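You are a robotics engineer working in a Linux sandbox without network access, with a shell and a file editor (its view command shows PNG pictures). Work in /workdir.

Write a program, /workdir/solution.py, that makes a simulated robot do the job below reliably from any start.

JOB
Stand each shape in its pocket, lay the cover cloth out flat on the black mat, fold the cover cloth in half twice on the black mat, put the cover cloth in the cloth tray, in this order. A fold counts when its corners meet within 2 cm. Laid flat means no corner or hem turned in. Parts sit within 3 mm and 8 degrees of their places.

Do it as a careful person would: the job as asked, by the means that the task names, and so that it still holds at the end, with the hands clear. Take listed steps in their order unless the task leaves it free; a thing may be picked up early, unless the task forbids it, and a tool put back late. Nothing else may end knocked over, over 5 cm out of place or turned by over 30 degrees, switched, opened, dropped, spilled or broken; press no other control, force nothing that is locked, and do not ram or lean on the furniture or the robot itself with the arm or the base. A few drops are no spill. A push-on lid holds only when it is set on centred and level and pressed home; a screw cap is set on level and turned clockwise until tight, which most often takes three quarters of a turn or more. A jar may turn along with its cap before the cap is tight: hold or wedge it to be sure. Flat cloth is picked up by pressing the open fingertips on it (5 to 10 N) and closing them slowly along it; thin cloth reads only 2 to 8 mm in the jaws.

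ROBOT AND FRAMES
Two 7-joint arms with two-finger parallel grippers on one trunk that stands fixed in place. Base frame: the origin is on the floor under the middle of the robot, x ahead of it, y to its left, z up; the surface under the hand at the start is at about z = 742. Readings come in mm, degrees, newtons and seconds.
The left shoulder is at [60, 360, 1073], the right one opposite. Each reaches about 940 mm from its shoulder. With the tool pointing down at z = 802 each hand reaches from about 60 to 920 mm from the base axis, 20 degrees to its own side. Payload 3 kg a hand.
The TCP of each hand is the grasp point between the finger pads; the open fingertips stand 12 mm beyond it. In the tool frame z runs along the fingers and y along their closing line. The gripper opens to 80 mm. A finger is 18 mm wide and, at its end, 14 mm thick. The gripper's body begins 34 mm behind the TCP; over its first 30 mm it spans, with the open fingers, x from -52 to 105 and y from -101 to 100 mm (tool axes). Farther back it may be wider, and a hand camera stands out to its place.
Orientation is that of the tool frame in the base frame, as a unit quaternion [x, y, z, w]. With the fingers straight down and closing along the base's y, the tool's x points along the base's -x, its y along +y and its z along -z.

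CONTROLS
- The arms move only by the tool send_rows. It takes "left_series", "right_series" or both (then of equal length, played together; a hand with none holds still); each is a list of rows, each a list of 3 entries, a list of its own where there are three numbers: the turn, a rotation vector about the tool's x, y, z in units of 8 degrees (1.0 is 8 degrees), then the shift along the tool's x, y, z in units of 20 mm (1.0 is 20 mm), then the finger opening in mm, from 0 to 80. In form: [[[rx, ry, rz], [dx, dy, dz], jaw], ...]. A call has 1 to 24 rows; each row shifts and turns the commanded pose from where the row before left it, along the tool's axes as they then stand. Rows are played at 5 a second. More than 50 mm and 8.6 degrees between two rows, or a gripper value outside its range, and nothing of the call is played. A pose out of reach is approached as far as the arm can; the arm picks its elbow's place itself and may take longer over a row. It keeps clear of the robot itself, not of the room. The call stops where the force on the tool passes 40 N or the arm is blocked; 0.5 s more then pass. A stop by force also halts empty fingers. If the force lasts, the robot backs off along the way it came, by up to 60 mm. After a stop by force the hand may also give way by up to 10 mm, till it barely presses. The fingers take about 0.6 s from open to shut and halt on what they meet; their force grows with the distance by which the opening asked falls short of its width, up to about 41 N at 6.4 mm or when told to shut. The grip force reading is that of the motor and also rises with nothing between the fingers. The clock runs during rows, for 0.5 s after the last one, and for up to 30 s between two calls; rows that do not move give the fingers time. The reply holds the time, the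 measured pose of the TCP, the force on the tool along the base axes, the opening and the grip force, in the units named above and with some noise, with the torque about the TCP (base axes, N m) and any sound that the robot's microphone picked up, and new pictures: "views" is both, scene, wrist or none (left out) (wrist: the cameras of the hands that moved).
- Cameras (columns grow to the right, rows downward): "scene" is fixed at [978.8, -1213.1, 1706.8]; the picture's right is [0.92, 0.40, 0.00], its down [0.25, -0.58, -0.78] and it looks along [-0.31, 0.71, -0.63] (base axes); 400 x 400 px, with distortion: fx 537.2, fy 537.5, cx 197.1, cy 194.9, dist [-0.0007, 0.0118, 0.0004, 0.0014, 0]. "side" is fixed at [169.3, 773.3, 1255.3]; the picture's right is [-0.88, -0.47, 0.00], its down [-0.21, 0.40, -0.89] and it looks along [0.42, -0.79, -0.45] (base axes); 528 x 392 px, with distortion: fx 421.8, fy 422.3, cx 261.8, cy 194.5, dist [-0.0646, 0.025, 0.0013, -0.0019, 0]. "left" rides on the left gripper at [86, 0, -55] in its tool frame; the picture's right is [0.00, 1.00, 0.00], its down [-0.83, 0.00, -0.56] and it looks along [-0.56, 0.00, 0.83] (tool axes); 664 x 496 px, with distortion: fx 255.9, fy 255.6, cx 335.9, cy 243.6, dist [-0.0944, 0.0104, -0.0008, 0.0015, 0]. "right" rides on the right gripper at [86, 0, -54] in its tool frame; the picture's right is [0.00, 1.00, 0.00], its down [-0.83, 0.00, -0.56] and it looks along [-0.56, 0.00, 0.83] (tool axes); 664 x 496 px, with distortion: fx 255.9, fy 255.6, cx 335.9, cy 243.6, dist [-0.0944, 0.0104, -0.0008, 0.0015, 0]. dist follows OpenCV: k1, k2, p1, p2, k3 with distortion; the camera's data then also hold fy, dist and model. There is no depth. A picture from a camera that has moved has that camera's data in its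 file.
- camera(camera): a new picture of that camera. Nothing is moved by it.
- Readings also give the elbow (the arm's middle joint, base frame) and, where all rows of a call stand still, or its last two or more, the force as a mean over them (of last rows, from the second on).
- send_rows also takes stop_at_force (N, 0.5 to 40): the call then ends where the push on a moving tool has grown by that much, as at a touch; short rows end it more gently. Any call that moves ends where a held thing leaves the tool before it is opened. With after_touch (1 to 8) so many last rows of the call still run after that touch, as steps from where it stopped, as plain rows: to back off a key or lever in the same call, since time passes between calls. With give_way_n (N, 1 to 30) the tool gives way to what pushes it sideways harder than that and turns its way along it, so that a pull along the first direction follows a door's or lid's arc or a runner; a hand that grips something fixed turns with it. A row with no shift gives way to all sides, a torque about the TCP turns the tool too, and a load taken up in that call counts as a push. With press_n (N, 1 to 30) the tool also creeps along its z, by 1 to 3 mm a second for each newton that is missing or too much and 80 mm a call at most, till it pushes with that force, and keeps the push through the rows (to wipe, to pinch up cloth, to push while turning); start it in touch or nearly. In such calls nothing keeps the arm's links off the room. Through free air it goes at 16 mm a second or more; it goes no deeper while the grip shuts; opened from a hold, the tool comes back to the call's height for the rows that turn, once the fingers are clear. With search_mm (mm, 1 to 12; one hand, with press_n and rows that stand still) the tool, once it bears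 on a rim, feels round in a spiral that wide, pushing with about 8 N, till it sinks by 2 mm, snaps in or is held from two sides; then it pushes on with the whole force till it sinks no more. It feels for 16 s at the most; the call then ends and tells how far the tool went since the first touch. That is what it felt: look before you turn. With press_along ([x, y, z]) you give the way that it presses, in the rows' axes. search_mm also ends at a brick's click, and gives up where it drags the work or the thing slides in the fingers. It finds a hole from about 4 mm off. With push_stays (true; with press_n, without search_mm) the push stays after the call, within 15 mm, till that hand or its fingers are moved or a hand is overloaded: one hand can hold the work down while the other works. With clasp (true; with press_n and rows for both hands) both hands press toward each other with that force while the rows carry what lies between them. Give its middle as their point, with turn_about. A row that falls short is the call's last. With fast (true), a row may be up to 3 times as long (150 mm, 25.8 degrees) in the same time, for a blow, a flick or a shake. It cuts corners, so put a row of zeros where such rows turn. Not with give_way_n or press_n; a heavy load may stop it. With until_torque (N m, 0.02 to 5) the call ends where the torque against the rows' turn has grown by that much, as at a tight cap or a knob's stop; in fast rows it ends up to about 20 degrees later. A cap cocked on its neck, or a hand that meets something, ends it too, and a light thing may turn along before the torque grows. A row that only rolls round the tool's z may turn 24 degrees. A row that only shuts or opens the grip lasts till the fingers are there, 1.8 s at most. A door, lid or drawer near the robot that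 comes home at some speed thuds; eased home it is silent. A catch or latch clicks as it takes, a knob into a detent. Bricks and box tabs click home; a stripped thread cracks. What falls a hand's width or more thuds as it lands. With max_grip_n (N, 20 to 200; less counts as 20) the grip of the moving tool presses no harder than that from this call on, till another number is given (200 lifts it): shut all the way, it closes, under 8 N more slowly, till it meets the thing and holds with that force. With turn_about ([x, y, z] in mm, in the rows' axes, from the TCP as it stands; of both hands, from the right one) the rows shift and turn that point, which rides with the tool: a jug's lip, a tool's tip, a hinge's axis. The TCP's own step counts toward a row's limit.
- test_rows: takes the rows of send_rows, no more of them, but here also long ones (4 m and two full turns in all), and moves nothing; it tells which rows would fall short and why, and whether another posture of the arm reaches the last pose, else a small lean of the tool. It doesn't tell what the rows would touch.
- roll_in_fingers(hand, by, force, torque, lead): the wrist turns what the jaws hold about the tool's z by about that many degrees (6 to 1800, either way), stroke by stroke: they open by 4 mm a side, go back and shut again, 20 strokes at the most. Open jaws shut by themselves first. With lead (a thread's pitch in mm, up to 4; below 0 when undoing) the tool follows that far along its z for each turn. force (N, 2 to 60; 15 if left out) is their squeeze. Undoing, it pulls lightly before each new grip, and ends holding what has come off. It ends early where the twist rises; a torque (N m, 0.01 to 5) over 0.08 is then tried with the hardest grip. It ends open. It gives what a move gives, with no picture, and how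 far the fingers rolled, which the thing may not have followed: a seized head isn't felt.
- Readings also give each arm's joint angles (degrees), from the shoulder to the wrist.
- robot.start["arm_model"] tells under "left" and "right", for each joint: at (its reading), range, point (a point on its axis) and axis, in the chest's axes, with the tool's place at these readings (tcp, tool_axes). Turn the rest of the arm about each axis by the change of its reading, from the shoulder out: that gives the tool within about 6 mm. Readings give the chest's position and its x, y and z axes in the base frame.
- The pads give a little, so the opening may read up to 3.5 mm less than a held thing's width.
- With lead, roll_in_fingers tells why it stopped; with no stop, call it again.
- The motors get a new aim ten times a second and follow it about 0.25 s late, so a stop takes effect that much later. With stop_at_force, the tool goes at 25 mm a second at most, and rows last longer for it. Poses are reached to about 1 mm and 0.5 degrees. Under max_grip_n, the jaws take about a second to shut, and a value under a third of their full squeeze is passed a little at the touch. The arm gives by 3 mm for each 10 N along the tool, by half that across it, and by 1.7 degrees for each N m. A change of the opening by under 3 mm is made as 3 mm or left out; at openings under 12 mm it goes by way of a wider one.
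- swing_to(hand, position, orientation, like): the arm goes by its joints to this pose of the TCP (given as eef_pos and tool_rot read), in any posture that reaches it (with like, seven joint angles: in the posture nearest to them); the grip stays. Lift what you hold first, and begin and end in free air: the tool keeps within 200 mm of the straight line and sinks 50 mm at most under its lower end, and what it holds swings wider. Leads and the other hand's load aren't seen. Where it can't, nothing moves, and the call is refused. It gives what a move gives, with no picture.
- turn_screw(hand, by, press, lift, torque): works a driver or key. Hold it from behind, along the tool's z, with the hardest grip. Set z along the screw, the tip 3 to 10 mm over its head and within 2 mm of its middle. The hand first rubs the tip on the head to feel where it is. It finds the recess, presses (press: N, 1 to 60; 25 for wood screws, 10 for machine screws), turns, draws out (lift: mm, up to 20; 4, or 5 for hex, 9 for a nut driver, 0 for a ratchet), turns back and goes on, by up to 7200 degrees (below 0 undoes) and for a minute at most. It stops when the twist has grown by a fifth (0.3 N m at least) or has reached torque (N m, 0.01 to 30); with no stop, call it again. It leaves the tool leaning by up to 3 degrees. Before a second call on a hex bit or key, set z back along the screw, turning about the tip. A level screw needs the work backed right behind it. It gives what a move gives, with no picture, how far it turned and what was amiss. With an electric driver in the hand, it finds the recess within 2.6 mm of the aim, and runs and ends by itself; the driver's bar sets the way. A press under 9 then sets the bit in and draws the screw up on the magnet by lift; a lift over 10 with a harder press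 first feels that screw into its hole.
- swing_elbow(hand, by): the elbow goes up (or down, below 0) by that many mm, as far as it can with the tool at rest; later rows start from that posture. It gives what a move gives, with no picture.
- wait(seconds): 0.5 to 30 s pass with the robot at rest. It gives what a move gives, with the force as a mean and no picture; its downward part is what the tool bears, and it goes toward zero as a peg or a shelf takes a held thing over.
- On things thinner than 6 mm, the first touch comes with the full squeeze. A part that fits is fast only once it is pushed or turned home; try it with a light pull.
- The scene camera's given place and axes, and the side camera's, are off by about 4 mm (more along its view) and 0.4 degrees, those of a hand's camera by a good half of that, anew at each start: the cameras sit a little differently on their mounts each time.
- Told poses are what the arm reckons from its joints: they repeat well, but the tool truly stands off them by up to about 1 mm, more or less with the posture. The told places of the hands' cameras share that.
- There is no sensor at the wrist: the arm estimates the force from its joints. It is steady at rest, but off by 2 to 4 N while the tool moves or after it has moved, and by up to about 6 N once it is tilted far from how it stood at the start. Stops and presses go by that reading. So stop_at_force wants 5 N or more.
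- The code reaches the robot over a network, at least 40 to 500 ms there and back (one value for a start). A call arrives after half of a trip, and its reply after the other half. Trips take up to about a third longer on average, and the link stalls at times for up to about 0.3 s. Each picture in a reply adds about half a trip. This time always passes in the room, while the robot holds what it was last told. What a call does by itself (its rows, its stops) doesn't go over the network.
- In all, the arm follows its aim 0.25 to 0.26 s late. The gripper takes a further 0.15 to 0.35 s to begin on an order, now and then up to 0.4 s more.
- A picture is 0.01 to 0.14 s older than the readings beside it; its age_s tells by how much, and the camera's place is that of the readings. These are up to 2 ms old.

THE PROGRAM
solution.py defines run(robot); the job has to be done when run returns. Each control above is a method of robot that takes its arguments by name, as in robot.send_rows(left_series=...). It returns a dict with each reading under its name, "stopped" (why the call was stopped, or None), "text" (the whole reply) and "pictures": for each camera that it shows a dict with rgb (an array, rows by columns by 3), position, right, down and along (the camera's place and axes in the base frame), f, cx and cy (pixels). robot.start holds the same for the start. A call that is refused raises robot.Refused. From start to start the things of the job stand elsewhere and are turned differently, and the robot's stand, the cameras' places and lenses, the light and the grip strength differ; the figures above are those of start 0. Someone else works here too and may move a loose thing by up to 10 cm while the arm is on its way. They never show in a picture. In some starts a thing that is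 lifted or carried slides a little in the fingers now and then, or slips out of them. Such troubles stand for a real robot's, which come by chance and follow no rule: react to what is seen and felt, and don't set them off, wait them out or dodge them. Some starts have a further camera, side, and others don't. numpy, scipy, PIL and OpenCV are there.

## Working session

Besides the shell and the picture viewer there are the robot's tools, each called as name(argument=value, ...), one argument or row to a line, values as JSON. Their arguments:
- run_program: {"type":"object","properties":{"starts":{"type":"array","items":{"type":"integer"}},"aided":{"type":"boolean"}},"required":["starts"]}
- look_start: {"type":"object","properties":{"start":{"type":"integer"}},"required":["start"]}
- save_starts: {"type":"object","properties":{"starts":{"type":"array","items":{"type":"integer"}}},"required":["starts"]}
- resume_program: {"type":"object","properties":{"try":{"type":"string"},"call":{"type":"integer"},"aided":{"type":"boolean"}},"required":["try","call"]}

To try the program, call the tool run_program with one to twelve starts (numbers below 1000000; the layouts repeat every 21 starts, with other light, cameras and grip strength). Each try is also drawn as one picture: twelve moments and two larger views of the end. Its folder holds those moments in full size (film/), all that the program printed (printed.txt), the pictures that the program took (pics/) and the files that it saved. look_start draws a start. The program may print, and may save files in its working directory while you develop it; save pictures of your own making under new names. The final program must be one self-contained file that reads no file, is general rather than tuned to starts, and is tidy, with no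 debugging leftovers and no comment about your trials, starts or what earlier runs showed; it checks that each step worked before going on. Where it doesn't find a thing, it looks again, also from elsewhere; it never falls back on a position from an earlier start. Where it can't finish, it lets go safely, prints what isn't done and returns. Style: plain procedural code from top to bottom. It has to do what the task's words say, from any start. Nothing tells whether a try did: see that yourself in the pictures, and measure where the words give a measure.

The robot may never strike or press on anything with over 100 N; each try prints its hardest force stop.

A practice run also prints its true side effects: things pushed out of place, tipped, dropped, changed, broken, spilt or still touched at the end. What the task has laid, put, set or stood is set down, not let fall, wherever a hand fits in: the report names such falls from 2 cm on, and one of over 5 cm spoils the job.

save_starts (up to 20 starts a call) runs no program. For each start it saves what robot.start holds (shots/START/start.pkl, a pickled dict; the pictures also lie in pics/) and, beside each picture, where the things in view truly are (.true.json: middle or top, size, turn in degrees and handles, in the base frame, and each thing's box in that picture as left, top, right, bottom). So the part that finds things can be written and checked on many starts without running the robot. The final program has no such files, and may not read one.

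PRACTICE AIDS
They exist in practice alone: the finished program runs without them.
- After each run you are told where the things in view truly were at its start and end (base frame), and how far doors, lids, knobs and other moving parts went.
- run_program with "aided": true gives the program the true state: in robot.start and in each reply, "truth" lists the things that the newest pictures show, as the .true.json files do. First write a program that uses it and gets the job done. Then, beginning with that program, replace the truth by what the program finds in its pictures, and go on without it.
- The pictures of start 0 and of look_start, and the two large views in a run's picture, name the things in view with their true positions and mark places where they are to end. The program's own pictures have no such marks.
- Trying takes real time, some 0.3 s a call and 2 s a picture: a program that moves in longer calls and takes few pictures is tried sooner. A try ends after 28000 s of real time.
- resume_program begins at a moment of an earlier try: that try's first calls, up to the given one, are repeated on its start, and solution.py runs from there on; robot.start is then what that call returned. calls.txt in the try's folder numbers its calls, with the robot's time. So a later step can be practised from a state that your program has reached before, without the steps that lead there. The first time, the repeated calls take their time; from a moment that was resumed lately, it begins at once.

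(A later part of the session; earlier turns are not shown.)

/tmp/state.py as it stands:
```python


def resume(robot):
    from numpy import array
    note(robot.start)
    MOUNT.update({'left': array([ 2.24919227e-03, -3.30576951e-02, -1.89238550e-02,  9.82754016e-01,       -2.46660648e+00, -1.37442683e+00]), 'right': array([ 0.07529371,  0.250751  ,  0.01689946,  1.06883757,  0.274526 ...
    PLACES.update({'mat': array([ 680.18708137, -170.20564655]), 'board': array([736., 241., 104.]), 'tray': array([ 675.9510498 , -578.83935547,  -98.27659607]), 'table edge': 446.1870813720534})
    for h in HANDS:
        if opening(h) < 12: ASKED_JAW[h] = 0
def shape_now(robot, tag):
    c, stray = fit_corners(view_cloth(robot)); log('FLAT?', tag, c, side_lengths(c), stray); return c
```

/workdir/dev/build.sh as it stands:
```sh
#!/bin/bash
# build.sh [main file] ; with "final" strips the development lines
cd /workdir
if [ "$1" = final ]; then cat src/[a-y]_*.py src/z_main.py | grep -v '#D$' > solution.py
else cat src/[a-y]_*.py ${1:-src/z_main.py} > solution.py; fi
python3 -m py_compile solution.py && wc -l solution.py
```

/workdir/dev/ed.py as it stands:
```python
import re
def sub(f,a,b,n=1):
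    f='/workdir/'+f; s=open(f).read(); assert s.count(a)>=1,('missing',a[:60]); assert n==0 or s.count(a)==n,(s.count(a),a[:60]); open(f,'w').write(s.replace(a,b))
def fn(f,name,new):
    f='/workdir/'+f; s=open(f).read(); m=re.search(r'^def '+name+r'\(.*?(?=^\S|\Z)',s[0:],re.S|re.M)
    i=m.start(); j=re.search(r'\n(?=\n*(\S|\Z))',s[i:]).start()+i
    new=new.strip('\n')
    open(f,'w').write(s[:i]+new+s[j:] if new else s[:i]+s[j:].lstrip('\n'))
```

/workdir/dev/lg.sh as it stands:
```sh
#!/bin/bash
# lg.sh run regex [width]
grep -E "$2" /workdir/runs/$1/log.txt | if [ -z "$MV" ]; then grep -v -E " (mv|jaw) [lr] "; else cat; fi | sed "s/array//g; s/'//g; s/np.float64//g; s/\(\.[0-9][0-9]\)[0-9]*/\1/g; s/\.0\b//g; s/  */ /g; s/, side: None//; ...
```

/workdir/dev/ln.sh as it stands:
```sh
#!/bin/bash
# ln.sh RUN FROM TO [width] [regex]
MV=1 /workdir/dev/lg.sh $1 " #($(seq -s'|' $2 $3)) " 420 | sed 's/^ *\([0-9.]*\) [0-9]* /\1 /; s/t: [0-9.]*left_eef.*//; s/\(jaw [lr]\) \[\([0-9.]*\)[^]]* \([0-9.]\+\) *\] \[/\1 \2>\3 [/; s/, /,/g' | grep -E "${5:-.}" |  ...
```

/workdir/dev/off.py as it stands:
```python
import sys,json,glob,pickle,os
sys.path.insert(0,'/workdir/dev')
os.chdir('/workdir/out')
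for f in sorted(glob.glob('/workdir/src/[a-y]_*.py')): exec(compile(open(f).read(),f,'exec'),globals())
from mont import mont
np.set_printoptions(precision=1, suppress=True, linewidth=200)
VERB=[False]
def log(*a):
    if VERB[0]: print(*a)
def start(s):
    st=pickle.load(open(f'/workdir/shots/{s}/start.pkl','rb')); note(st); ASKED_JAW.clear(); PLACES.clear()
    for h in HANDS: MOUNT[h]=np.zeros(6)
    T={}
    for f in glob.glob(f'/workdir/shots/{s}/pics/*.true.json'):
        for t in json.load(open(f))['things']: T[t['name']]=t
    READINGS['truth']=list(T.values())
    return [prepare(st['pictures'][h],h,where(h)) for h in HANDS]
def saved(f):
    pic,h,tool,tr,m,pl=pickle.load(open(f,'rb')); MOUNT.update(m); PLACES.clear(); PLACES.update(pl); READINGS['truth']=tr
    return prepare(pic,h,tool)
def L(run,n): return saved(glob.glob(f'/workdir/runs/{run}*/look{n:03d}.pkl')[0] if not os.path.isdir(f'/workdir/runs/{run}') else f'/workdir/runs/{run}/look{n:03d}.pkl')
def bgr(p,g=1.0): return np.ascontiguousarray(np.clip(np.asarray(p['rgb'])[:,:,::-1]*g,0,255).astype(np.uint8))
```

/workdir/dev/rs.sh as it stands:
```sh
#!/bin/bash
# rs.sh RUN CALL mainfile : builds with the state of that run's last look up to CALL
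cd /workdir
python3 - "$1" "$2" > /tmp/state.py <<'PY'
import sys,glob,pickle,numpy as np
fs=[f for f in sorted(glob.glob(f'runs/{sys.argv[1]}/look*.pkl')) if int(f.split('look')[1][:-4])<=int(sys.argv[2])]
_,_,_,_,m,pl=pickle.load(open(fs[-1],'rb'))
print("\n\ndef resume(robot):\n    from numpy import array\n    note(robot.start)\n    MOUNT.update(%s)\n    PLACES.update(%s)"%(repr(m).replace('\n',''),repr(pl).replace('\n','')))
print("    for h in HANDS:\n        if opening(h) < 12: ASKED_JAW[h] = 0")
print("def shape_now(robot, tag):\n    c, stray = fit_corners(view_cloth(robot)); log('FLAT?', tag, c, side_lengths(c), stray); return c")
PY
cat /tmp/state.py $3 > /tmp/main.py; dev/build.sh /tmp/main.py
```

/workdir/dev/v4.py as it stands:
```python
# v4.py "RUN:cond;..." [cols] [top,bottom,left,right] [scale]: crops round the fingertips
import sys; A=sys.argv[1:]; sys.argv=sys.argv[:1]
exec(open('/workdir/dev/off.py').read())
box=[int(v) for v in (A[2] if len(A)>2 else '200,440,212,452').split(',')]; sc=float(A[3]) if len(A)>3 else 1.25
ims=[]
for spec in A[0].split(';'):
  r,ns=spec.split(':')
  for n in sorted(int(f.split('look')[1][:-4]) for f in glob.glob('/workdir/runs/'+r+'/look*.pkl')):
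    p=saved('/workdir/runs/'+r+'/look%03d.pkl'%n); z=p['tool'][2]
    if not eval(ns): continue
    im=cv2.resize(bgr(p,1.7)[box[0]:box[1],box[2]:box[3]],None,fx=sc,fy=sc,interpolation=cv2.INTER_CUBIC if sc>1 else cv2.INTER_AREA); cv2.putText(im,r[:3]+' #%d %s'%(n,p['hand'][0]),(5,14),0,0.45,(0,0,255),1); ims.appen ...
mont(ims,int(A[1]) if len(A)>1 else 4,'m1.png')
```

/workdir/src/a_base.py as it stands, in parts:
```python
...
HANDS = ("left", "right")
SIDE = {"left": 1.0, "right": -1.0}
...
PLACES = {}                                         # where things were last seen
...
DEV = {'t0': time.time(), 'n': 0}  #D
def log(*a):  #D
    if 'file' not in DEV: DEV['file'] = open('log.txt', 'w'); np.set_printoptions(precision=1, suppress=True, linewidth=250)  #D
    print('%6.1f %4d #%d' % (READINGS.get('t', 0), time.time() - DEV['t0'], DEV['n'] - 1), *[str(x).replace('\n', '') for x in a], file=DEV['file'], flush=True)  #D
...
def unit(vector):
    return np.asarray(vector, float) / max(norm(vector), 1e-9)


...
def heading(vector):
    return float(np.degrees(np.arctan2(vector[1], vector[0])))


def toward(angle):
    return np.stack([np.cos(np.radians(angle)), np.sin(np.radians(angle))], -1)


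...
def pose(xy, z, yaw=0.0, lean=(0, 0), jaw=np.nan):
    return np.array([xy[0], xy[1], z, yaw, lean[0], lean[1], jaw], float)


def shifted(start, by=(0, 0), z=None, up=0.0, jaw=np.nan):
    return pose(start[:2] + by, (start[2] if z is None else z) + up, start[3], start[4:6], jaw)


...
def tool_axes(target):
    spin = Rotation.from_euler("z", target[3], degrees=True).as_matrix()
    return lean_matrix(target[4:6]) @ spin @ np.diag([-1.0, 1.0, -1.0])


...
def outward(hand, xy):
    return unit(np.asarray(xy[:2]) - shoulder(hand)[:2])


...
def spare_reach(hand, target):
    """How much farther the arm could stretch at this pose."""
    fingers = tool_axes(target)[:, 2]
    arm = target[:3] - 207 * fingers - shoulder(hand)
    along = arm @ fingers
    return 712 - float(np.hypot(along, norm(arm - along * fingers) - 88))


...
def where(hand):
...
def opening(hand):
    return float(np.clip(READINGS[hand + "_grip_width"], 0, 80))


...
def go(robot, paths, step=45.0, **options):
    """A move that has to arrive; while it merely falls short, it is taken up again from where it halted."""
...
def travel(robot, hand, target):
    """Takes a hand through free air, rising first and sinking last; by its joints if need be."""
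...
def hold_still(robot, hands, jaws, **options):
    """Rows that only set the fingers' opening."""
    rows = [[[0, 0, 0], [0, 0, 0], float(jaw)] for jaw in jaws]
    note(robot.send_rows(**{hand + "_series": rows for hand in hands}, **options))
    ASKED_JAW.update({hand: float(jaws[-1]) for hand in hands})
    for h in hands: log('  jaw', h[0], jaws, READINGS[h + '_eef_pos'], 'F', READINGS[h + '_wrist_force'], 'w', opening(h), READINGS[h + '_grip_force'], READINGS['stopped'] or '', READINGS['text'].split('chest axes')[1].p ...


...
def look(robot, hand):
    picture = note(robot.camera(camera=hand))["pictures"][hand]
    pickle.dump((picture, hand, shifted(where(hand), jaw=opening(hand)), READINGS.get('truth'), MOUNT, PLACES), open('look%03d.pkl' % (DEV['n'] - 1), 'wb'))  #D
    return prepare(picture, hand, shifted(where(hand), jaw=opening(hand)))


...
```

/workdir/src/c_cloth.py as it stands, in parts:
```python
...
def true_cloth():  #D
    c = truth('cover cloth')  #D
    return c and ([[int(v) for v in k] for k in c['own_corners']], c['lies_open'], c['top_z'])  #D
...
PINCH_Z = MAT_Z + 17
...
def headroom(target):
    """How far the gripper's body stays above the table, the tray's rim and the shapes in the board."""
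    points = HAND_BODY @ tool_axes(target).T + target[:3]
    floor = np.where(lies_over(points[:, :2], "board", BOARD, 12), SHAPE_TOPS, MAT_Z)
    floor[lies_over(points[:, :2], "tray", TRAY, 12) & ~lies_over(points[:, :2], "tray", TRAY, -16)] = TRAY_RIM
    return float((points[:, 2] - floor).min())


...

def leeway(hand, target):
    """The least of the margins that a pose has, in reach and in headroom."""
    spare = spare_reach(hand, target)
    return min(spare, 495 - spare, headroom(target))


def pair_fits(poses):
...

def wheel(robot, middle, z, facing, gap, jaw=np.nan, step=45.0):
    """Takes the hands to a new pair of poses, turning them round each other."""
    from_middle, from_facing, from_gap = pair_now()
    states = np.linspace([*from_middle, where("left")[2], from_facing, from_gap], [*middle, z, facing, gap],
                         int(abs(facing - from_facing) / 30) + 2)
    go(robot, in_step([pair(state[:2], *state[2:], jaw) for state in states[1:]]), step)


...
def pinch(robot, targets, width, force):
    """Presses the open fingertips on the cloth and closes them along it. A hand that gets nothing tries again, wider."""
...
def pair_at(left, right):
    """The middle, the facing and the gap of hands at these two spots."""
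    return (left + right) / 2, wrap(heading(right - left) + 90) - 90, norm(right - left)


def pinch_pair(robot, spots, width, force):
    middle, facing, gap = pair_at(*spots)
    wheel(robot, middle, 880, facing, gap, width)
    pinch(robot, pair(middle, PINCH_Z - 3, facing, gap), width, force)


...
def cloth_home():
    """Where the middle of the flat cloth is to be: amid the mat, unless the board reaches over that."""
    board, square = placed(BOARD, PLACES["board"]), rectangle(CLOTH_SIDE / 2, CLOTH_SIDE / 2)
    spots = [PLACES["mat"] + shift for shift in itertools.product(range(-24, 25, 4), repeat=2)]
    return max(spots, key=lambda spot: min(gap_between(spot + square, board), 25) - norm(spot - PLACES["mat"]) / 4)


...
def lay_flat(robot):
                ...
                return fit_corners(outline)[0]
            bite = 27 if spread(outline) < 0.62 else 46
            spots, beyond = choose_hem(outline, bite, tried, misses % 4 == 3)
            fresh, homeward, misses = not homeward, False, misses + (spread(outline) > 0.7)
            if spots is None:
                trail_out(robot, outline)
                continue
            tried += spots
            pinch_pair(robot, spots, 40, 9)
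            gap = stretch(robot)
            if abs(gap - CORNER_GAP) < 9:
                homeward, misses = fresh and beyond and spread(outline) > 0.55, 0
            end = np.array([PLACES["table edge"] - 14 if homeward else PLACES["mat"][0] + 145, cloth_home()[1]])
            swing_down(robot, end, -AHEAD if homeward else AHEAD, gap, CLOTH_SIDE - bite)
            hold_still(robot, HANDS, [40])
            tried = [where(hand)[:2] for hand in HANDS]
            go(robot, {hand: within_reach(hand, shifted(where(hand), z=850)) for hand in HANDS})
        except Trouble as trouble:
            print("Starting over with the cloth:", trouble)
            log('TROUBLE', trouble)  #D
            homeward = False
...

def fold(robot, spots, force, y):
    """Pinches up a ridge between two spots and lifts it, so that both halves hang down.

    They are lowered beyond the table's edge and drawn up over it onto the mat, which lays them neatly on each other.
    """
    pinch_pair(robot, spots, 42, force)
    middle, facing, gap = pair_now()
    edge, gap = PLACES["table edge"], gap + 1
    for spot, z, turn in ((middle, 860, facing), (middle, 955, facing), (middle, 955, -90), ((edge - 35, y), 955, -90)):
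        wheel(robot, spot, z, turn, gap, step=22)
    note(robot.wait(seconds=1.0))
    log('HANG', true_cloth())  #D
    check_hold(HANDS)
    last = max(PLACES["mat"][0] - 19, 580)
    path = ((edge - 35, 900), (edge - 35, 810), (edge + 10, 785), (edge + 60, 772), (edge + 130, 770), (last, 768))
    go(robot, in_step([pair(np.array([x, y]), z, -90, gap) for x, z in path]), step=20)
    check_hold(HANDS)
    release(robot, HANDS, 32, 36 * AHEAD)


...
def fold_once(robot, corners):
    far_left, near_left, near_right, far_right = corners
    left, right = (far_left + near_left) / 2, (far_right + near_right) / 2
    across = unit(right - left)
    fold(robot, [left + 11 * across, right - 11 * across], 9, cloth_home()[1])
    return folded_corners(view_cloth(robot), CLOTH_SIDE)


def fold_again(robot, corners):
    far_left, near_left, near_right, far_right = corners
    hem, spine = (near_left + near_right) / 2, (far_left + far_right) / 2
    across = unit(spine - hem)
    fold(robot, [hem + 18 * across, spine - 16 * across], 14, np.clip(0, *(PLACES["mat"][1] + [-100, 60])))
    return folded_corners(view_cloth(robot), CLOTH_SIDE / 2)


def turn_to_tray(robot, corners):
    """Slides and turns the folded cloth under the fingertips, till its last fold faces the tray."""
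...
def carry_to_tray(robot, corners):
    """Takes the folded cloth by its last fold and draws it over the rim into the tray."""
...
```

```bash
cd /workdir && python3 - <<'E'
import re,glob
rows=[]
for f in sorted(glob.glob('runs/0[45]*/log.txt')):
    last={}; seen={}
    for l in open(f):
        m=re.search(r'#(\d+) +mv (.) (\[[^]]*\]).* q (\[[^]]*\])',l)
        if m: last[m[2]]=(m[1],eval(m[3]),eval(m[4]))
        m=re.search(r' jaw (.) ',l)
        if m and m[1] in last and last[m[1]][1][2]<762:
            k=(m[1],last[m[1]][0]); e=seen.setdefault(k,[last[m[1]],0])
            if 'passed its limit' in l and ('(right' if m[1]=='r' else '(left') in l: e[1]+=1
    for k,(v,n) in seen.items():
        if n or v[2][3]>140 or abs(v[2][5])<10: rows.append((v[2][3],f[5:16],k[0],v[1][:2]+v[1][3:6],v[2],n))
prev=None
for r in sorted(rows):
    if prev and r[3]==prev[3]: continue
    print(*r[1:]); prev=r
E
cat > dev/m_x.py <<'E'
def trial(robot, corners, dy, inset, F, tilt, w=42, plow=False):
    far_left, near_left, near_right, far_right = corners
    hem, spine = (near_left + near_right) / 2, (far_left + far_right) / 2
    across = unit(spine - hem); yaw = heading(across)
    p = pose(hem + inset * across + [0, dy], PINCH_Z, yaw - 90 * plow, -tilt * toward(yaw))
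    travel(robot, 'left', shifted(p, z=850, jaw=w)); look(robot, 'right'); c0 = np.array(true_cloth()[0])
    try: pinch(robot, {'left': p}, w, F)
    except Trouble: pass
    o = opening('left'); z = where('left')[2]
    go(robot, {'left': shifted(p, up=30)}, step=15); look(robot, 'left'); c1 = np.array(true_cloth()[0])
    log('TRIAL', dy, inset, F, tilt, w, plow, 'open', o, opening('left'), 'z', z, [(int(a[2]), int((b - a)[0]), int((b - a)[1])) for a, b in zip(c0, c1)])
    go(robot, {'left': p}, step=15)
    hold_still(robot, ['left'], [0, 0, 12, 22, 32, w + 4], press_n=F)
    go(robot, {'left': shifted(p, z=850)})
def run(robot):
    resume(robot)
    try:
        corners = np.array([[726, 16], [540, 18], [540, -357], [726, -354.]])
        travel(robot, 'right', pose((650, -450), 1000, 90))
        for t in TRIALS: trial(robot, corners, *t)
    except Exception:
        log('TROUBLE', traceback.format_exc().replace('\n', ' | ')[-300:])
TRIALS = [(0, 18, 22, -20), (56, 9, 14, -20), (-56, 14, 14, 0), (0, 8, 10, 0, 42, True)]
E
dev/rs.sh 056_start6 162 dev/m_x.py
```

```text
057_start0/ l [499, -136, -45, 14, -14] [45, 44, 2, 112, -19, 4, 19] 0
045_start3/ l [524, -10, -86, 0, 0] [15, 41, 22, 114, -29, 30, -28] 1
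056_start13 l [454, -56, -56, 0, 0] [31, 37, 14, 119, -19, 26, 4] 1
044_start10 r [483, -62, 18, 13, 4] [35, 31, -5, 136, -35, 1, 48] 0
044_start5/ r [506, -232, 88, 0, 0] [7, 26, 6, 141, -13, 13, -63] 0
044_start5/ r [511, -244, 91, 0, 0] [9, 26, 4, 141, -6, 14, -71] 0
044_start5/ r [514, -248, 91, 0, 0] [8, 26, 4, 141, -8, 13, -71] 0
046_start13 r [522, -363, 88, 0, 0] [1, 25, -1, 142, 3, 13, -91] 0
046_start16 l [409, 57, -69, 0, 0] [48, 26, -5, 142, 9, 13, -35] 0
046_start2/ r [519, -338, 92, 0, 0] [-12, 26, 10, 142, -21, 14, -73] 0
057_start0/ r [519, -320, 86, 0, 0] [-3, 26, 6, 142, -12, 13, -73] 0
057_start0/ r [520, -356, 89, 0, 0] [-4, 26, 3, 142, -6, 12, -84] 0
057_start0/ r [521, -364, 89, 0, 0] [-8, 26, 5, 142, -10, 13, -83] 0
040_start3/ r [486, -200, 91, 0, 0] [8, 26, 9, 143, -19, 13, -57] 0
045_start5/ r [494, -238, 91, 0, 0] [0, 25, 12, 143, -23, 13, -58] 0
046_start13 r [411, -71, 2, 0, 0] [32, 25, 6, 143, -11, 12, 46] 0
056_start16 r [497, -233, 60, 0, 0] [15, 25, 1, 143, -2, 12, -42] 0
040_start3/ r [492, -230, 93, 0, 0] [6, 25, 8, 144, -15, 12, -65] 0
042_start3/ l [429, 106, -90, 0, 0] [18, 25, 12, 144, -22, 12, -39] 0
045_start3/ l [418, 106, -90, 0, 0] [10, 26, 19, 144, -36, 14, -29] 0
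045_start3/ l [437, 127, -90, 0, 0] [14, 25, 13, 144, -25, 12, -40] 0
046_start2/ r [507, -342, 90, 0, 0] [-10, 25, 9, 144, -19, 12, -73] 0
056_start16 r [434, -105, 97, 0, 0] [29, 25, 4, 144, -6, 12, -58] 0
057_start0/ r [506, -334, 88, 0, 0] [-7, 25, 8, 144, -16, 12, -73] 0
057_start16 r [451, -134, 169, 0, 0] [40, 25, -8, 144, 14, 12, -149] 0
041_start3/ r [488, -235, 90, 0, 0] [6, 25, 7, 145, -18, 11, -61] 0
045_start5/ r [483, -242, 90, 0, 0] [-1, 25, 12, 145, -24, 12, -56] 0
046_start5/ r [488, -245, 87, 0, 0] [5, 24, 7, 145, -14, 11, -62] 0
056_start0/ r [501, -330, 90, 0, 0] [-5, 24, 6, 145, -12, 11, -78] 0
057_start16 r [479, -208, 105, 0, 0] [28, 24, -6, 145, 12, 12, -94] 0
043_start3/ l [407, 100, -87, 0, 0] [23, 24, 10, 146, -22, 11, -33] 0
044_start10 r [442, -146, 21, 0, 0] [35, 24, -4, 146, 10, 11, 0] 0
044_start5/ r [478, -237, 91, 0, 0] [9, 24, 5, 146, -12, 10, -65] 0
056_start0/ r [488, -302, 68, 0, 0] [-8, 24, 11, 146, -25, 11, -42] 0
056_start0/ r [500, -371, 89, 0, 0] [-5, 24, 2, 146, -6, 10, -86] 0
056_start13 r [487, -250, 85, 0, 0] [21, 24, -5, 146, 11, 11, -79] 0
057_start16 l [396, 94, -75, 0, 0] [14, 25, 17, 146, -35, 13, -10] 0
041_start3/ r [473, -240, 91, 0, 0] [4, 24, 8, 147, -18, 10, -61] 0
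042_start3/ l [411, 107, -90, 0, 0] [22, 23, 9, 147, -20, 11, -39] 0
042_start3/ l [416, 116, -89, 0, 0] [18, 24, 11, 147, -25, 11, -36] 0
043_start3/ l [411, 106, -89, 0, 0] [27, 23, 6, 147, -13, 10, -44] 0
045_start16 l [338, 49, -92, 0, 0] [18, 25, 21, 147, -44, 13, -11] 0
056_start0/ r [493, -317, 84, 0, 0] [-5, 24, 7, 147, -17, 10, -66] 0
056_start16 l [394, 83, -79, 0, 0] [43, 23, -2, 147, 4, 10, -42] 0
057_start16 l [387, 76, -97, 0, 0] [42, 24, -1, 147, 3, 9, -58] 0
057_start16 l [405, 449, -27, -22, 11] [-31, 20, 19, 147, -35, 40, -8] 0
045_start16 l [317, 41, -91, 0, 0] [23, 24, 19, 148, -42, 11, -8] 0
045_start16 l [337, 53, -94, 0, 0] [20, 24, 19, 148, -41, 12, -15] 0
056_start13 r [487, -340, 79, 0, 0] [4, 23, 0, 148, 1, 10, -78] 0
057_start16 l [386, 80, -97, 0, 0] [42, 23, -1, 148, 4, 10, -59] 0
057_start16 r [467, -240, 90, 0, 0] [0, 23, 11, 148, -24, 10, -55] 0
044_start10 r [452, -233, 87, 0, 0] [42, 24, -16, 149, 36, 11, -95] 0
045_start16 l [338, 58, -94, 0, 0] [22, 23, 17, 149, -39, 11, -18] 0
046_start5/ r [462, -238, 91, 0, 0] [4, 22, 9, 149, -19, 10, -60] 0
056_start16 r [444, -185, 101, 0, 0] [32, 23, -5, 149, 14, 9, -87] 0
057_start16 l [390, 95, -93, 0, 0] [42, 23, -2, 149, 7, 8, -59] 0
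045_start5/ r [456, -246, 91, 0, 0] [0, 23, 10, 150, -27, 9, -54] 0
046_start16 l [382, 98, -87, 0, 0] [42, 22, -2, 150, 4, 8, -50] 0
056_start0/ r [475, -361, 90, 0, 0] [-8, 22, 5, 150, -14, 9, -80] 0
056_start0/ r [475, -341, 87, 0, 0] [-4, 22, 4, 150, -11, 9, -77] 0
057_start0/ r [475, -361, 89, 0, 0] [-10, 22, 6, 150, -17, 8, -77] 0
057_start16 l [386, 98, -93, 0, 0] [44, 22, -3, 150, 7, 8, -59] 0
045_start16 l [341, 87, -92, 0, 0] [17, 23, 18, 151, -44, 10, -15] 0
057_start16 l [360, 179, -112, 9, 23] [-1, 20, 34, 152, -68, 39, -16] 0
045_start3/ r [435, -220, 90, 0, 0] [17, 21, 2, 153, -7, 7, -64] 0
045_start3/ r [443, -239, 87, 0, 0] [14, 21, 2, 153, -7, 6, -63] 0
056_start16 r [415, -179, 66, 0, 0] [35, 21, -4, 153, 14, 6, -50] 0
045_start3/ r [417, -237, 90, 0, 0] [-5, 21, 14, 154, -43, 8, -39] 0
046_start13 r [452, -360, 91, 0, 0] [0, 20, 0, 154, 0, 5, -91] 0
042_start3/ r [421, -230, 91, 0, 0] [9, 20, 6, 155, -24, 5, -53] 0
042_start3/ r [429, -246, 90, 0, 0] [8, 20, 5, 155, -18, 5, -59] 0
043_start3/ r [427, -244, 93, 0, 0] [8, 20, 5, 155, -20, 5, -61] 0
057_start16 l [333, 91, -90, 0, 0] [45, 20, 0, 156, 2, 4, -47] 0
043_start3/ r [414, -241, 91, 0, 0] [8, 19, 5, 157, -24, 4, -54] 0
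046_start13 r [440, -363, 88, 0, 0] [-2, 19, 1, 157, -3, 4, -86] 0
046_start16 l [333, 100, -90, 0, 0] [45, 19, 0, 157, 6, 4, -51] 0
046_start16 l [346, 118, -92, 0, 0] [44, 19, -2, 157, 8, 4, -58] 0
042_start3/ r [411, -246, 90, 0, 0] [9, 19, 4, 158, -21, 4, -56] 0
045_start16 r [334, -144, 88, 0, 0] [21, 19, 7, 159, -42, 3, -18] 0
046_start16 r [401, -238, 93, 0, 0] [26, 18, -2, 159, 16, 2, -86] 2
057_start16 r [296, -173, -7, 6, -1] [-52, -44, 121, 160, 103, 32, -20] 0
045_start16 r [320, -225, 86, 0, 0] [-98, -22, 146, 161, 86, 12, -123] 1
046_start13 r [414, -378, 92, 0, 0] [-5, 18, 0, 161, -8, 1, -89] 0
045_start16 r [327, -228, 88, 0, 0] [5, 18, 4, 162, -74, 2, -5] 0
046_start16 r [332, -243, 90, 0, 0] [46, 18, -6, 162, 74, 2, -123] 0
057_start16 r [369, -236, 87, 0, 0] [24, 17, 1, 164, 14, -1, -76] 5
057_start16 r [351, -220, 83, 0, 0] [26, 16, 2, 166, 11, -2, -66] 5
045_start16 r [314, -172, 89, 0, 0] [36, 16, -2, 167, -10, -3, -45] 0
057_start16 r [334, -246, 90, 0, 0] [22, 17, 12, 167, 45, -5, -102] 5
046_start16 r [334, -225, 88, 0, 0] [26, 16, 7, 168, 25, -4, -81] 2
057_start16 r [334, -246, 90, 0, 0] [21, 16, 10, 168, 32, -4, -92] 4
1669 solution.py
```

resume_program(
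  try="056_start6",
  call=162,
  aided=true,
)

```text
start 6: the program ran to its end; ended at 369 s after 49 calls; force stops 0; side effects: none; picture: runs/058_start6/film.png
truly, at the start (base frame, mm): shape board middle [847.0, 209.0, 750.0], turned -93.0 degrees; square prism middle [613.0, 306.0, 762.0], turned 176.0 degrees; thick cylinder middle [735.0, 199.0, 758.0], turned -94.0 degrees; hexagonal prism middle [609.0, 79.0, 761.0], turned 25.0 degrees; triangular prism middle [693.0, 298.0, 760.0], turned -45.0 degrees; thin cylinder middle [689.0, 94.0, 765.0], turned 101.0 degrees; flat slab middle [635.0, 138.0, 758.0], turned 57.0 degrees; diamond prism middle [662.0, 195.0, 760.0], turned -112.0 degrees; oval prism middle [708.0, 391.0, 759.0], turned -6.0 degrees; cover cloth middle [770.0, -223.0, 764.0], its own corners [[659.0, -143.0, 749.0], [703.0, -300.0, 743.0], [764.0, -249.0, 793.0], [856.0, -133.0, 745.0]], 27% lying open; black mat top [730.0, -170.0, 742.0], turned -90.0 degrees; cloth tray top [661.0, -587.0, 744.0], turned -92.0 degrees; cloth tray middle [661.0, -587.0, 757.0], turned -92.0 degrees
truly, at the end (base frame, mm): shape board middle [847.0, 209.0, 750.0], turned -93.0 degrees; square prism middle [613.0, 306.0, 762.0], turned 176.0 degrees; thick cylinder middle [735.0, 199.0, 758.0], turned -94.0 degrees; hexagonal prism middle [609.0, 79.0, 761.0], turned 25.0 degrees; triangular prism middle [693.0, 298.0, 760.0], turned -45.0 degrees; thin cylinder middle [689.0, 94.0, 765.0], turned 101.0 degrees; flat slab middle [635.0, 138.0, 758.0], turned 57.0 degrees; diamond prism middle [662.0, 195.0, 760.0], turned -112.0 degrees; oval prism middle [708.0, 391.0, 759.0], turned -6.0 degrees; cover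 cloth middle [594.0, -164.0, 745.0], its own corners [[490.0, -15.0, 740.0], [476.0, -302.0, 738.0], [502.0, -329.0, 743.0], [515.0, -2.0, 743.0]], 47% lying open; black mat top [730.0, -170.0, 742.0], turned -90.0 degrees; cloth tray top [661.0, -587.0, 744.0], turned -92.0 degrees; cloth tray middle [661.0, -587.0, 757.0], turned -92.0 degrees
```

```bash
cd /workdir; dev/lg.sh 058_start6 "TRIAL|TROUBLE|stopped" 200 | head; python3 dev/v4.py "058_start6:z<900" 4 "160,460,162,502" 1.1
```

```text
 304.1 490 #9 TRIAL 0 18 22 -20 42 False open 2 2 z 758.2 [(744, -20, -26), (747, -16, 22), (743, -12, 14), (743, -13, -17)]
 321.4 541 #21 TRIAL 56 9 14 -20 42 False open 1.8 1.8 z 758.2 [(744, -11, -21), (747, -1, -2), (743, 0, -1), (743, -2, -3)]
 340.5 588 #34 TRIAL -56 14 14 0 42 False open 1.2 1.2 z 756 [(744, -13, -6), (747, -27, 19), (743, -3, -2), (743, -4, -3)]
 359 632 #46 TRIAL 0 8 10 0 42 True open 2.4 2.4 z 756 [(743, -26, -16), (746, -20, 27), (743, -25, 20), (743, -20, -10)]
```

View /workdir/out/m1.png

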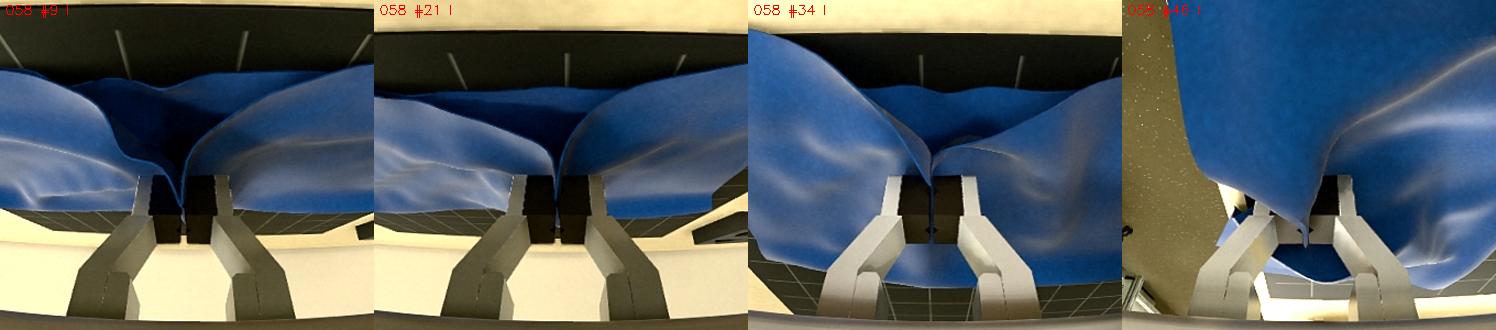

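```bash
cd /workdir && python3 - <<'E'
import sys; sys.path.insert(0,'dev')
from ed import *
C='src/c_cloth.py'
fn(C,'pair','''
def pair(middle, z, facing, gap, jaw=np.nan, crosswise=False):
    """Poses in which the hands face each other, the left one along that heading; or with the left turned crosswise.

    They lean as far as it takes to keep the wrists apart, to reach, and to stay clear of what stands about;
    down on the mat only so that both fingertips stay level.
    """
    room = gap - 180 - 135 * abs(toward(facing)[0]) - 50 * crosswise
    most_tilt = float(np.clip(room / 6, -27 if z > 850 else -20, 24))
    leans = sorted(range(-40, 31, 5), key=abs) if z > PINCH_Z else [0]
    poses = {}
    for hand in HANDS:
        yaw = facing + 90 - 90 * SIDE[hand]
        inward, spot = toward(yaw), middle - gap / 2 * toward(yaw)
        tilts = sorted({min(tilt, most_tilt) for tilt in range(-20, 25, 4)}, key=abs)
        if crosswise and hand == "left":
            yaw, tilts = yaw - 90, [max(most_tilt, -2 - (z - PINCH_Z) / 8)]
        options = [pose(spot, z, yaw, lean * outward(hand, spot) - tilt * inward, jaw) for lean in leans for tilt in tilts]
        poses[hand] = next((option for option in options if leeway(hand, option) > 10), None)
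        if poses[hand] is None:
            poses[hand] = max(options, key=lambda option: leeway(hand, option))
    return poses
''')
fn(C,'leeway','''
def leeway(hand, target):
    """The least of the margins that a pose has, in reach and in headroom. An arm that presses should not be folded tight."""
    spare = spare_reach(hand, target)
    return min(spare, (495 - spare) / (1 if target[2] > PINCH_Z else 10), headroom(target))
''')
sub(C,'def wheel(robot, middle, z, facing, gap, jaw=np.nan, step=45.0):','def wheel(robot, middle, z, facing, gap, jaw=np.nan, crosswise=False, step=45.0):')
sub(C,'*state[2:], jaw) for state','*state[2:], jaw, crosswise) for state')
fn(C,'pinch_pair','''
def pinch_pair(robot, spots, crosswise=False):
    middle, facing, gap = pair_at(*spots)
    wheel(robot, middle, 880, facing, gap, 41, crosswise)
    pinch(robot, pair(middle, PINCH_Z - 3, facing, gap, 41, crosswise), 41, 10)
''')
sub(C,'pinch_pair(robot, spots, 40, 9)','pinch_pair(robot, spots)')
sub(C,'def fold(robot, spots, force, y):','def fold(robot, spots, y, crosswise):')
sub(C,'pinch_pair(robot, spots, 42, force)','pinch_pair(robot, spots, crosswise)')
sub(C,'''        wheel(robot, spot, z, turn, gap, step=22)
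''','''        wheel(robot, spot, z, turn, gap, crosswise=crosswise, step=22)
        if DEV.get('looks'): look(robot, 'left'); look(robot, 'right'); log('TRIAL', [opening(h) for h in HANDS], true_cloth())  #D
''')
sub(C,'pair(np.array([x, y]), z, -90, gap) for x, z in path','pair(np.array([x, y]), z, -90, gap, crosswise=crosswise) for x, z in path')
sub(C,'11 * across], 9, cloth_home()[1])','11 * across], cloth_home()[1], crosswise=False)')
sub(C,'[hem + 18 * across, spine - 16 * across], 14, np.clip(0, *(PLACES["mat"][1] + [-100, 60])))','[hem + 5 * across, spine - 13 * across], PLACES["mat"][1] + 15, crosswise=True)')
sub(C,'PLACES["mat"][0] + 145','max(PLACES["mat"][0] + 145, 730)')
E
cat > dev/m_x.py <<'E'
def run(robot):
    resume(robot)
    try:
        DEV['looks'] = 1
        corners = np.array([[726, 16], [540, 18], [540, -357], [726, -354.]])
        corners = fold_again(robot, corners)
        carry_to_tray(robot, turn_to_tray(robot, corners))
    except Exception:
        log('TROUBLE', traceback.format_exc().replace('\n', ' | ')[-300:])
E
dev/rs.sh 056_start6 162 dev/m_x.py
```

```text
1658 solution.py
```

resume_program(
  try="056_start6",
  call=162,
  aided=true,
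)

```text
start 6: the program ran to its end; ended at 299 s after 7 calls; force stops 0; side effects: none; picture: runs/059_start6/film.png
truly, at the start (base frame, mm): shape board middle [847.0, 209.0, 750.0], turned -93.0 degrees; square prism middle [613.0, 306.0, 762.0], turned 176.0 degrees; thick cylinder middle [735.0, 199.0, 758.0], turned -94.0 degrees; hexagonal prism middle [609.0, 79.0, 761.0], turned 25.0 degrees; triangular prism middle [693.0, 298.0, 760.0], turned -45.0 degrees; thin cylinder middle [689.0, 94.0, 765.0], turned 101.0 degrees; flat slab middle [635.0, 138.0, 758.0], turned 57.0 degrees; diamond prism middle [662.0, 195.0, 760.0], turned -112.0 degrees; oval prism middle [708.0, 391.0, 759.0], turned -6.0 degrees; cover cloth middle [770.0, -223.0, 764.0], its own corners [[659.0, -143.0, 749.0], [703.0, -300.0, 743.0], [764.0, -249.0, 793.0], [856.0, -133.0, 745.0]], 27% lying open; black mat top [730.0, -170.0, 742.0], turned -90.0 degrees; cloth tray top [661.0, -587.0, 744.0], turned -92.0 degrees; cloth tray middle [661.0, -587.0, 757.0], turned -92.0 degrees
truly, at the end (base frame, mm): shape board middle [847.0, 209.0, 750.0], turned -93.0 degrees; square prism middle [613.0, 306.0, 762.0], turned 176.0 degrees; thick cylinder middle [735.0, 199.0, 758.0], turned -94.0 degrees; hexagonal prism middle [609.0, 79.0, 761.0], turned 25.0 degrees; triangular prism middle [693.0, 298.0, 760.0], turned -45.0 degrees; thin cylinder middle [689.0, 94.0, 765.0], turned 101.0 degrees; flat slab middle [635.0, 138.0, 758.0], turned 57.0 degrees; diamond prism middle [662.0, 195.0, 760.0], turned -112.0 degrees; oval prism middle [708.0, 391.0, 759.0], turned -6.0 degrees; cover cloth middle [630.0, -169.0, 743.0], its own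 corners [[543.0, 20.0, 744.0], [543.0, -355.0, 747.0], [545.0, -358.0, 743.0], [545.0, 17.0, 743.0]], 50% lying open; black mat top [730.0, -170.0, 742.0], turned -90.0 degrees; cloth tray top [661.0, -587.0, 744.0], turned -92.0 degrees; cloth tray middle [661.0, -587.0, 757.0], turned -92.0 degrees
```

```bash
cd /workdir; dev/lg.sh 059_start6 "TRIAL|TROUBLE|stopped|PINCHED|VIEW|FLAT|TRAY" 200 | head -30; dev/ln.sh 059_start6 0 7 150 | head -14; python3 dev/v4.py "059_start6:z<1005" 6 "60,460,132,532" 0.7
```

```text
 299 9 #7 TROUBLE s.items()}) | ~~^^^^^^^^^^^^^^^^^^^^^^^^^^^^^^^^^^^^^^^^^^^^^^^^^^^^^^^^^^^^^^^^^^^^^^^^^^^^^^^^^^^^^^^^^^^^^^^^^^^^^^^^^^^^^^^^^^^^^^^^^^^^^^^^ | File "solution.py", line 223, in go
291.9 #1 mv l [545,-169,880,-90,17,0,41] err [ 0.9 0.5 -0.6 0. 0.1 -0. ] F [-0.7,0.6,0.6] w 40.8 0 q [37,39,14,95,-34,40,-18] 
291.9 #1 mv r [713,-169,880,180,-27,0,41] err [0.1 0. 0.1 0.4 0.3 0.1] F [-0.9,-0.1,1.6] w 40.8 0 q [7,56,12,59,-3,92,-163] 
294.8 #2 mv l [545,-169,759,-90,2,0,41] err [ 0.8 0.8 55.2 -0.1 2.2 0.1] F [-0.2,0.1,0.6] w 40.8 0 q [32,50,20,86,-25,46,-28] 
294.8 #2 mv r [713,-169,759,180,-20,0,41] err [ 0.1 -0.3 45.6 -0.4 -0.1 0.1] F [-1.4,0.8,0.4] w 40.8 0.2 q [-14,67,47,69,-37,81,-148] 
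295.6 #3 mv l [545,-169,759,-90,2,0,41] err [ 0.3 0.6 54.6 -0.1 2.2 0.1] F [-0.7,0.5,0.7] w 40.8 0 q [32,50,19,86,-25,46,-28] 
295.6 #3 mv r [713,-169,759,180,-20,0,41] err [ 0.9 0.1 44.1 0.1 -0.1 -0.1] F [1.3,-0.5,0.2] w 40.8 0 q [-14,67,47,68,-37,81,-148] 
296.5 #4 mv l [545,-169,759,-90,2,0,41] err [ 0.3 0.6 54.6 -0.1 2.2 0.1] F [-0.9,0.5,0.7] w 40.8 0 q [32,50,20,86,-25,46,-28] 
296.5 #4 mv r [713,-169,759,180,-20,0,41] err [-1.1 -0.9 45.6 0.1 0.2 0. ] F [-0.3,0.5,2.9] w 40.8 0 q [-15,66,47,70,-37,80,-148] 
297.3 #5 mv l [545,-169,759,-90,2,0,41] err [ 0.3 0.6 54.6 -0.1 2.2 0.1] F [-0.8,0.5,0.8] w 40.8 0 q [32,50,19,86,-25,46,-28] 
297.3 #5 mv r [713,-169,759,180,-20,0,41] err [ 0.3 0.6 44.9 0.1 0.2 0. ] F [-0.2,1.1,1.3] w 40.8 0 q [-14,67,47,69,-37,80,-148] 
298.2 #6 mv l [545,-169,759,-90,2,0,41] err [ 0. 0.3 53.2 0. 1.7 0.2] F [0,-0.1,-0.8] w 40.8 0 q [32,50,20,86,-24,46,-28] 
298.2 #6 mv r [713,-169,759,180,-20,0,41] err [ 0.4 0.8 45. 0.1 -0.2 -0.1] F [-0.3,1.5,0.5] w 40.8 0.2 q [-14,67,47,68,-37,81,-148] 
299 #7 mv l [545,-169,759,-90,2,0,41] err [ 0.1 0.1 53.4 -0.1 1.8 0.2] F [0.2,-0.2,-0.7] w 40.8 0 q [32,50,20,86,-24,46,-28] 
299 #7 mv r [713,-169,759,180,-20,0,41] err [-0.6 0.2 44.7 0.2 -0.2 -0.1] F [-0.3,2.3,0.8] w 40.8 0 q [-14,67,47,69,-37,81,-148] Traceback (most recent call last):
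  File "/workdir/dev/v4.py", line 12, in <module>
    mont(ims,int(A[1]) if len(A)>1 else 4,'m1.png')
    ~~~~^^^^^^^^^^^^^^^^^^^^^^^^^^^^^^^^^^^^^^^^^^^
  File "/workdir/dev/mont.py", line 3, in mont
    h=max(i.shape[0] for i in ims); w=max(i.shape[1] for i in ims)
ValueError: max() iterable argument is empty
```

View /workdir/out/m1.png

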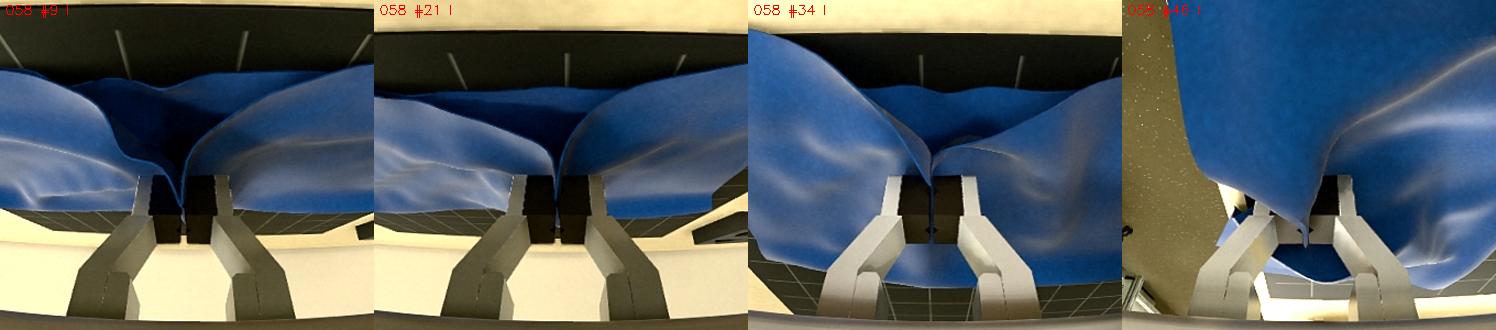

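```bash
cd /workdir && cat > dev/m_x.py <<'E'
def tr(robot, T):
    rows = {}
    for h, t in T.items():
        b = where(h); R = tool_axes(b).T
        rows[h + '_series'] = [[(Rotation.from_matrix(R @ tool_axes(t)).as_rotvec(degrees=True) / 8).tolist(), (R @ (t[:3] - b[:3]) / 20).tolist(), 40.]]
    r = robot.test_rows(**rows); return r['text'].replace('\n', ' ')[:230]
def run(robot):
    resume(robot)
    try:
        go(robot, pair(np.array([629, -169.]), 880, 0, 168, 41, True))
        for ly, l, r, dz in ((-90, 2, 20, 0), (-90, 2, 28, 10), (-90, 2, 36, 25), (-90, 6, 20, 0), (-90, 10, 20, 0), (-90, 14, 20, 0), (-45, 6, 20, 0), (-90, 6, 24, 0)):
            log('TRIAL', ly, l, r, tr(robot, {'left': pose((545, -169), 759, ly, (l, 0)), 'right': pose((713, -169), 759 + dz, 180, (-r, 0))}))
    except Exception:
        log('TROUBLE', traceback.format_exc().replace('\n', ' | ')[-300:])
E
dev/rs.sh 056_start6 162 dev/m_x.py
```

```text
1663 solution.py
```

resume_program(
  try="056_start6",
  call=162,
)

```text
start 6: the program ran to its end; ended at 292 s after 9 calls; force stops 0; side effects: none; picture: runs/060_start6/film.png
truly, at the start (base frame, mm): shape board middle [847.0, 209.0, 750.0], turned -93.0 degrees; square prism middle [613.0, 306.0, 762.0], turned 176.0 degrees; thick cylinder middle [735.0, 199.0, 758.0], turned -94.0 degrees; hexagonal prism middle [609.0, 79.0, 761.0], turned 25.0 degrees; triangular prism middle [693.0, 298.0, 760.0], turned -45.0 degrees; thin cylinder middle [689.0, 94.0, 765.0], turned 101.0 degrees; flat slab middle [635.0, 138.0, 758.0], turned 57.0 degrees; diamond prism middle [662.0, 195.0, 760.0], turned -112.0 degrees; oval prism middle [708.0, 391.0, 759.0], turned -6.0 degrees; cover cloth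 middle [770.0, -223.0, 764.0], its own corners [[659.0, -143.0, 749.0], [703.0, -300.0, 743.0], [764.0, -249.0, 793.0], [856.0, -133.0, 745.0]], 27% lying open; black mat top [730.0, -170.0, 742.0], turned -90.0 degrees; cloth tray top [661.0, -587.0, 744.0], turned -92.0 degrees; cloth tray middle [661.0, -587.0, 757.0], turned -92.0 degrees
truly, at the end (base frame, mm): shape board middle [847.0, 209.0, 750.0], turned -93.0 degrees; square prism middle [613.0, 306.0, 762.0], turned 176.0 degrees; thick cylinder middle [735.0, 199.0, 758.0], turned -94.0 degrees; hexagonal prism middle [609.0, 79.0, 761.0], turned 25.0 degrees; triangular prism middle [693.0, 298.0, 760.0], turned -45.0 degrees; thin cylinder middle [689.0, 94.0, 765.0], turned 101.0 degrees; flat slab middle [635.0, 138.0, 758.0], turned 57.0 degrees; diamond prism middle [662.0, 195.0, 760.0], turned -112.0 degrees; oval prism middle [708.0, 391.0, 759.0], turned -6.0 degrees; cover cloth middle [630.0, -169.0, 743.0], its own corners [[543.0, 20.0, 744.0], [543.0, -355.0, 747.0], [545.0, -358.0, 743.0], [545.0, 17.0, 743.0]], 50% lying open; black mat top [730.0, -170.0, 742.0], turned -90.0 degrees; cloth tray top [661.0, -587.0, 744.0], turned -92.0 degrees; cloth tray middle [661.0, -587.0, 757.0], turned -92.0 degrees
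```

```bash
cd /workdir && dev/lg.sh 060_start6 "TRIAL|TROUBLE" 260 | head -30
```

```text
 290.8 3 #1 TRIAL -90 2 20 every row is in reach
 290.8 3 #1 TRIAL -90 2 28 every row is in reach
 290.8 4 #1 TRIAL -90 2 36 right hand would fall short: row 1 (row 1: the arm would meet the other arm; short by 27 mm and 3 degrees; no clear posture reaches the last pose from here; it does with the tool turned by [17, -21, -12] degrees about th
 290.8 4 #1 TRIAL -90 6 20 every row is in reach
 290.8 5 #1 TRIAL -90 10 20 every row is in reach
 290.8 5 #1 TRIAL -90 14 20 every row is in reach
 290.8 5 #1 TRIAL -45 6 20 every row is in reach
 290.8 5 #1 TRIAL -90 6 24 every row is in reach
```

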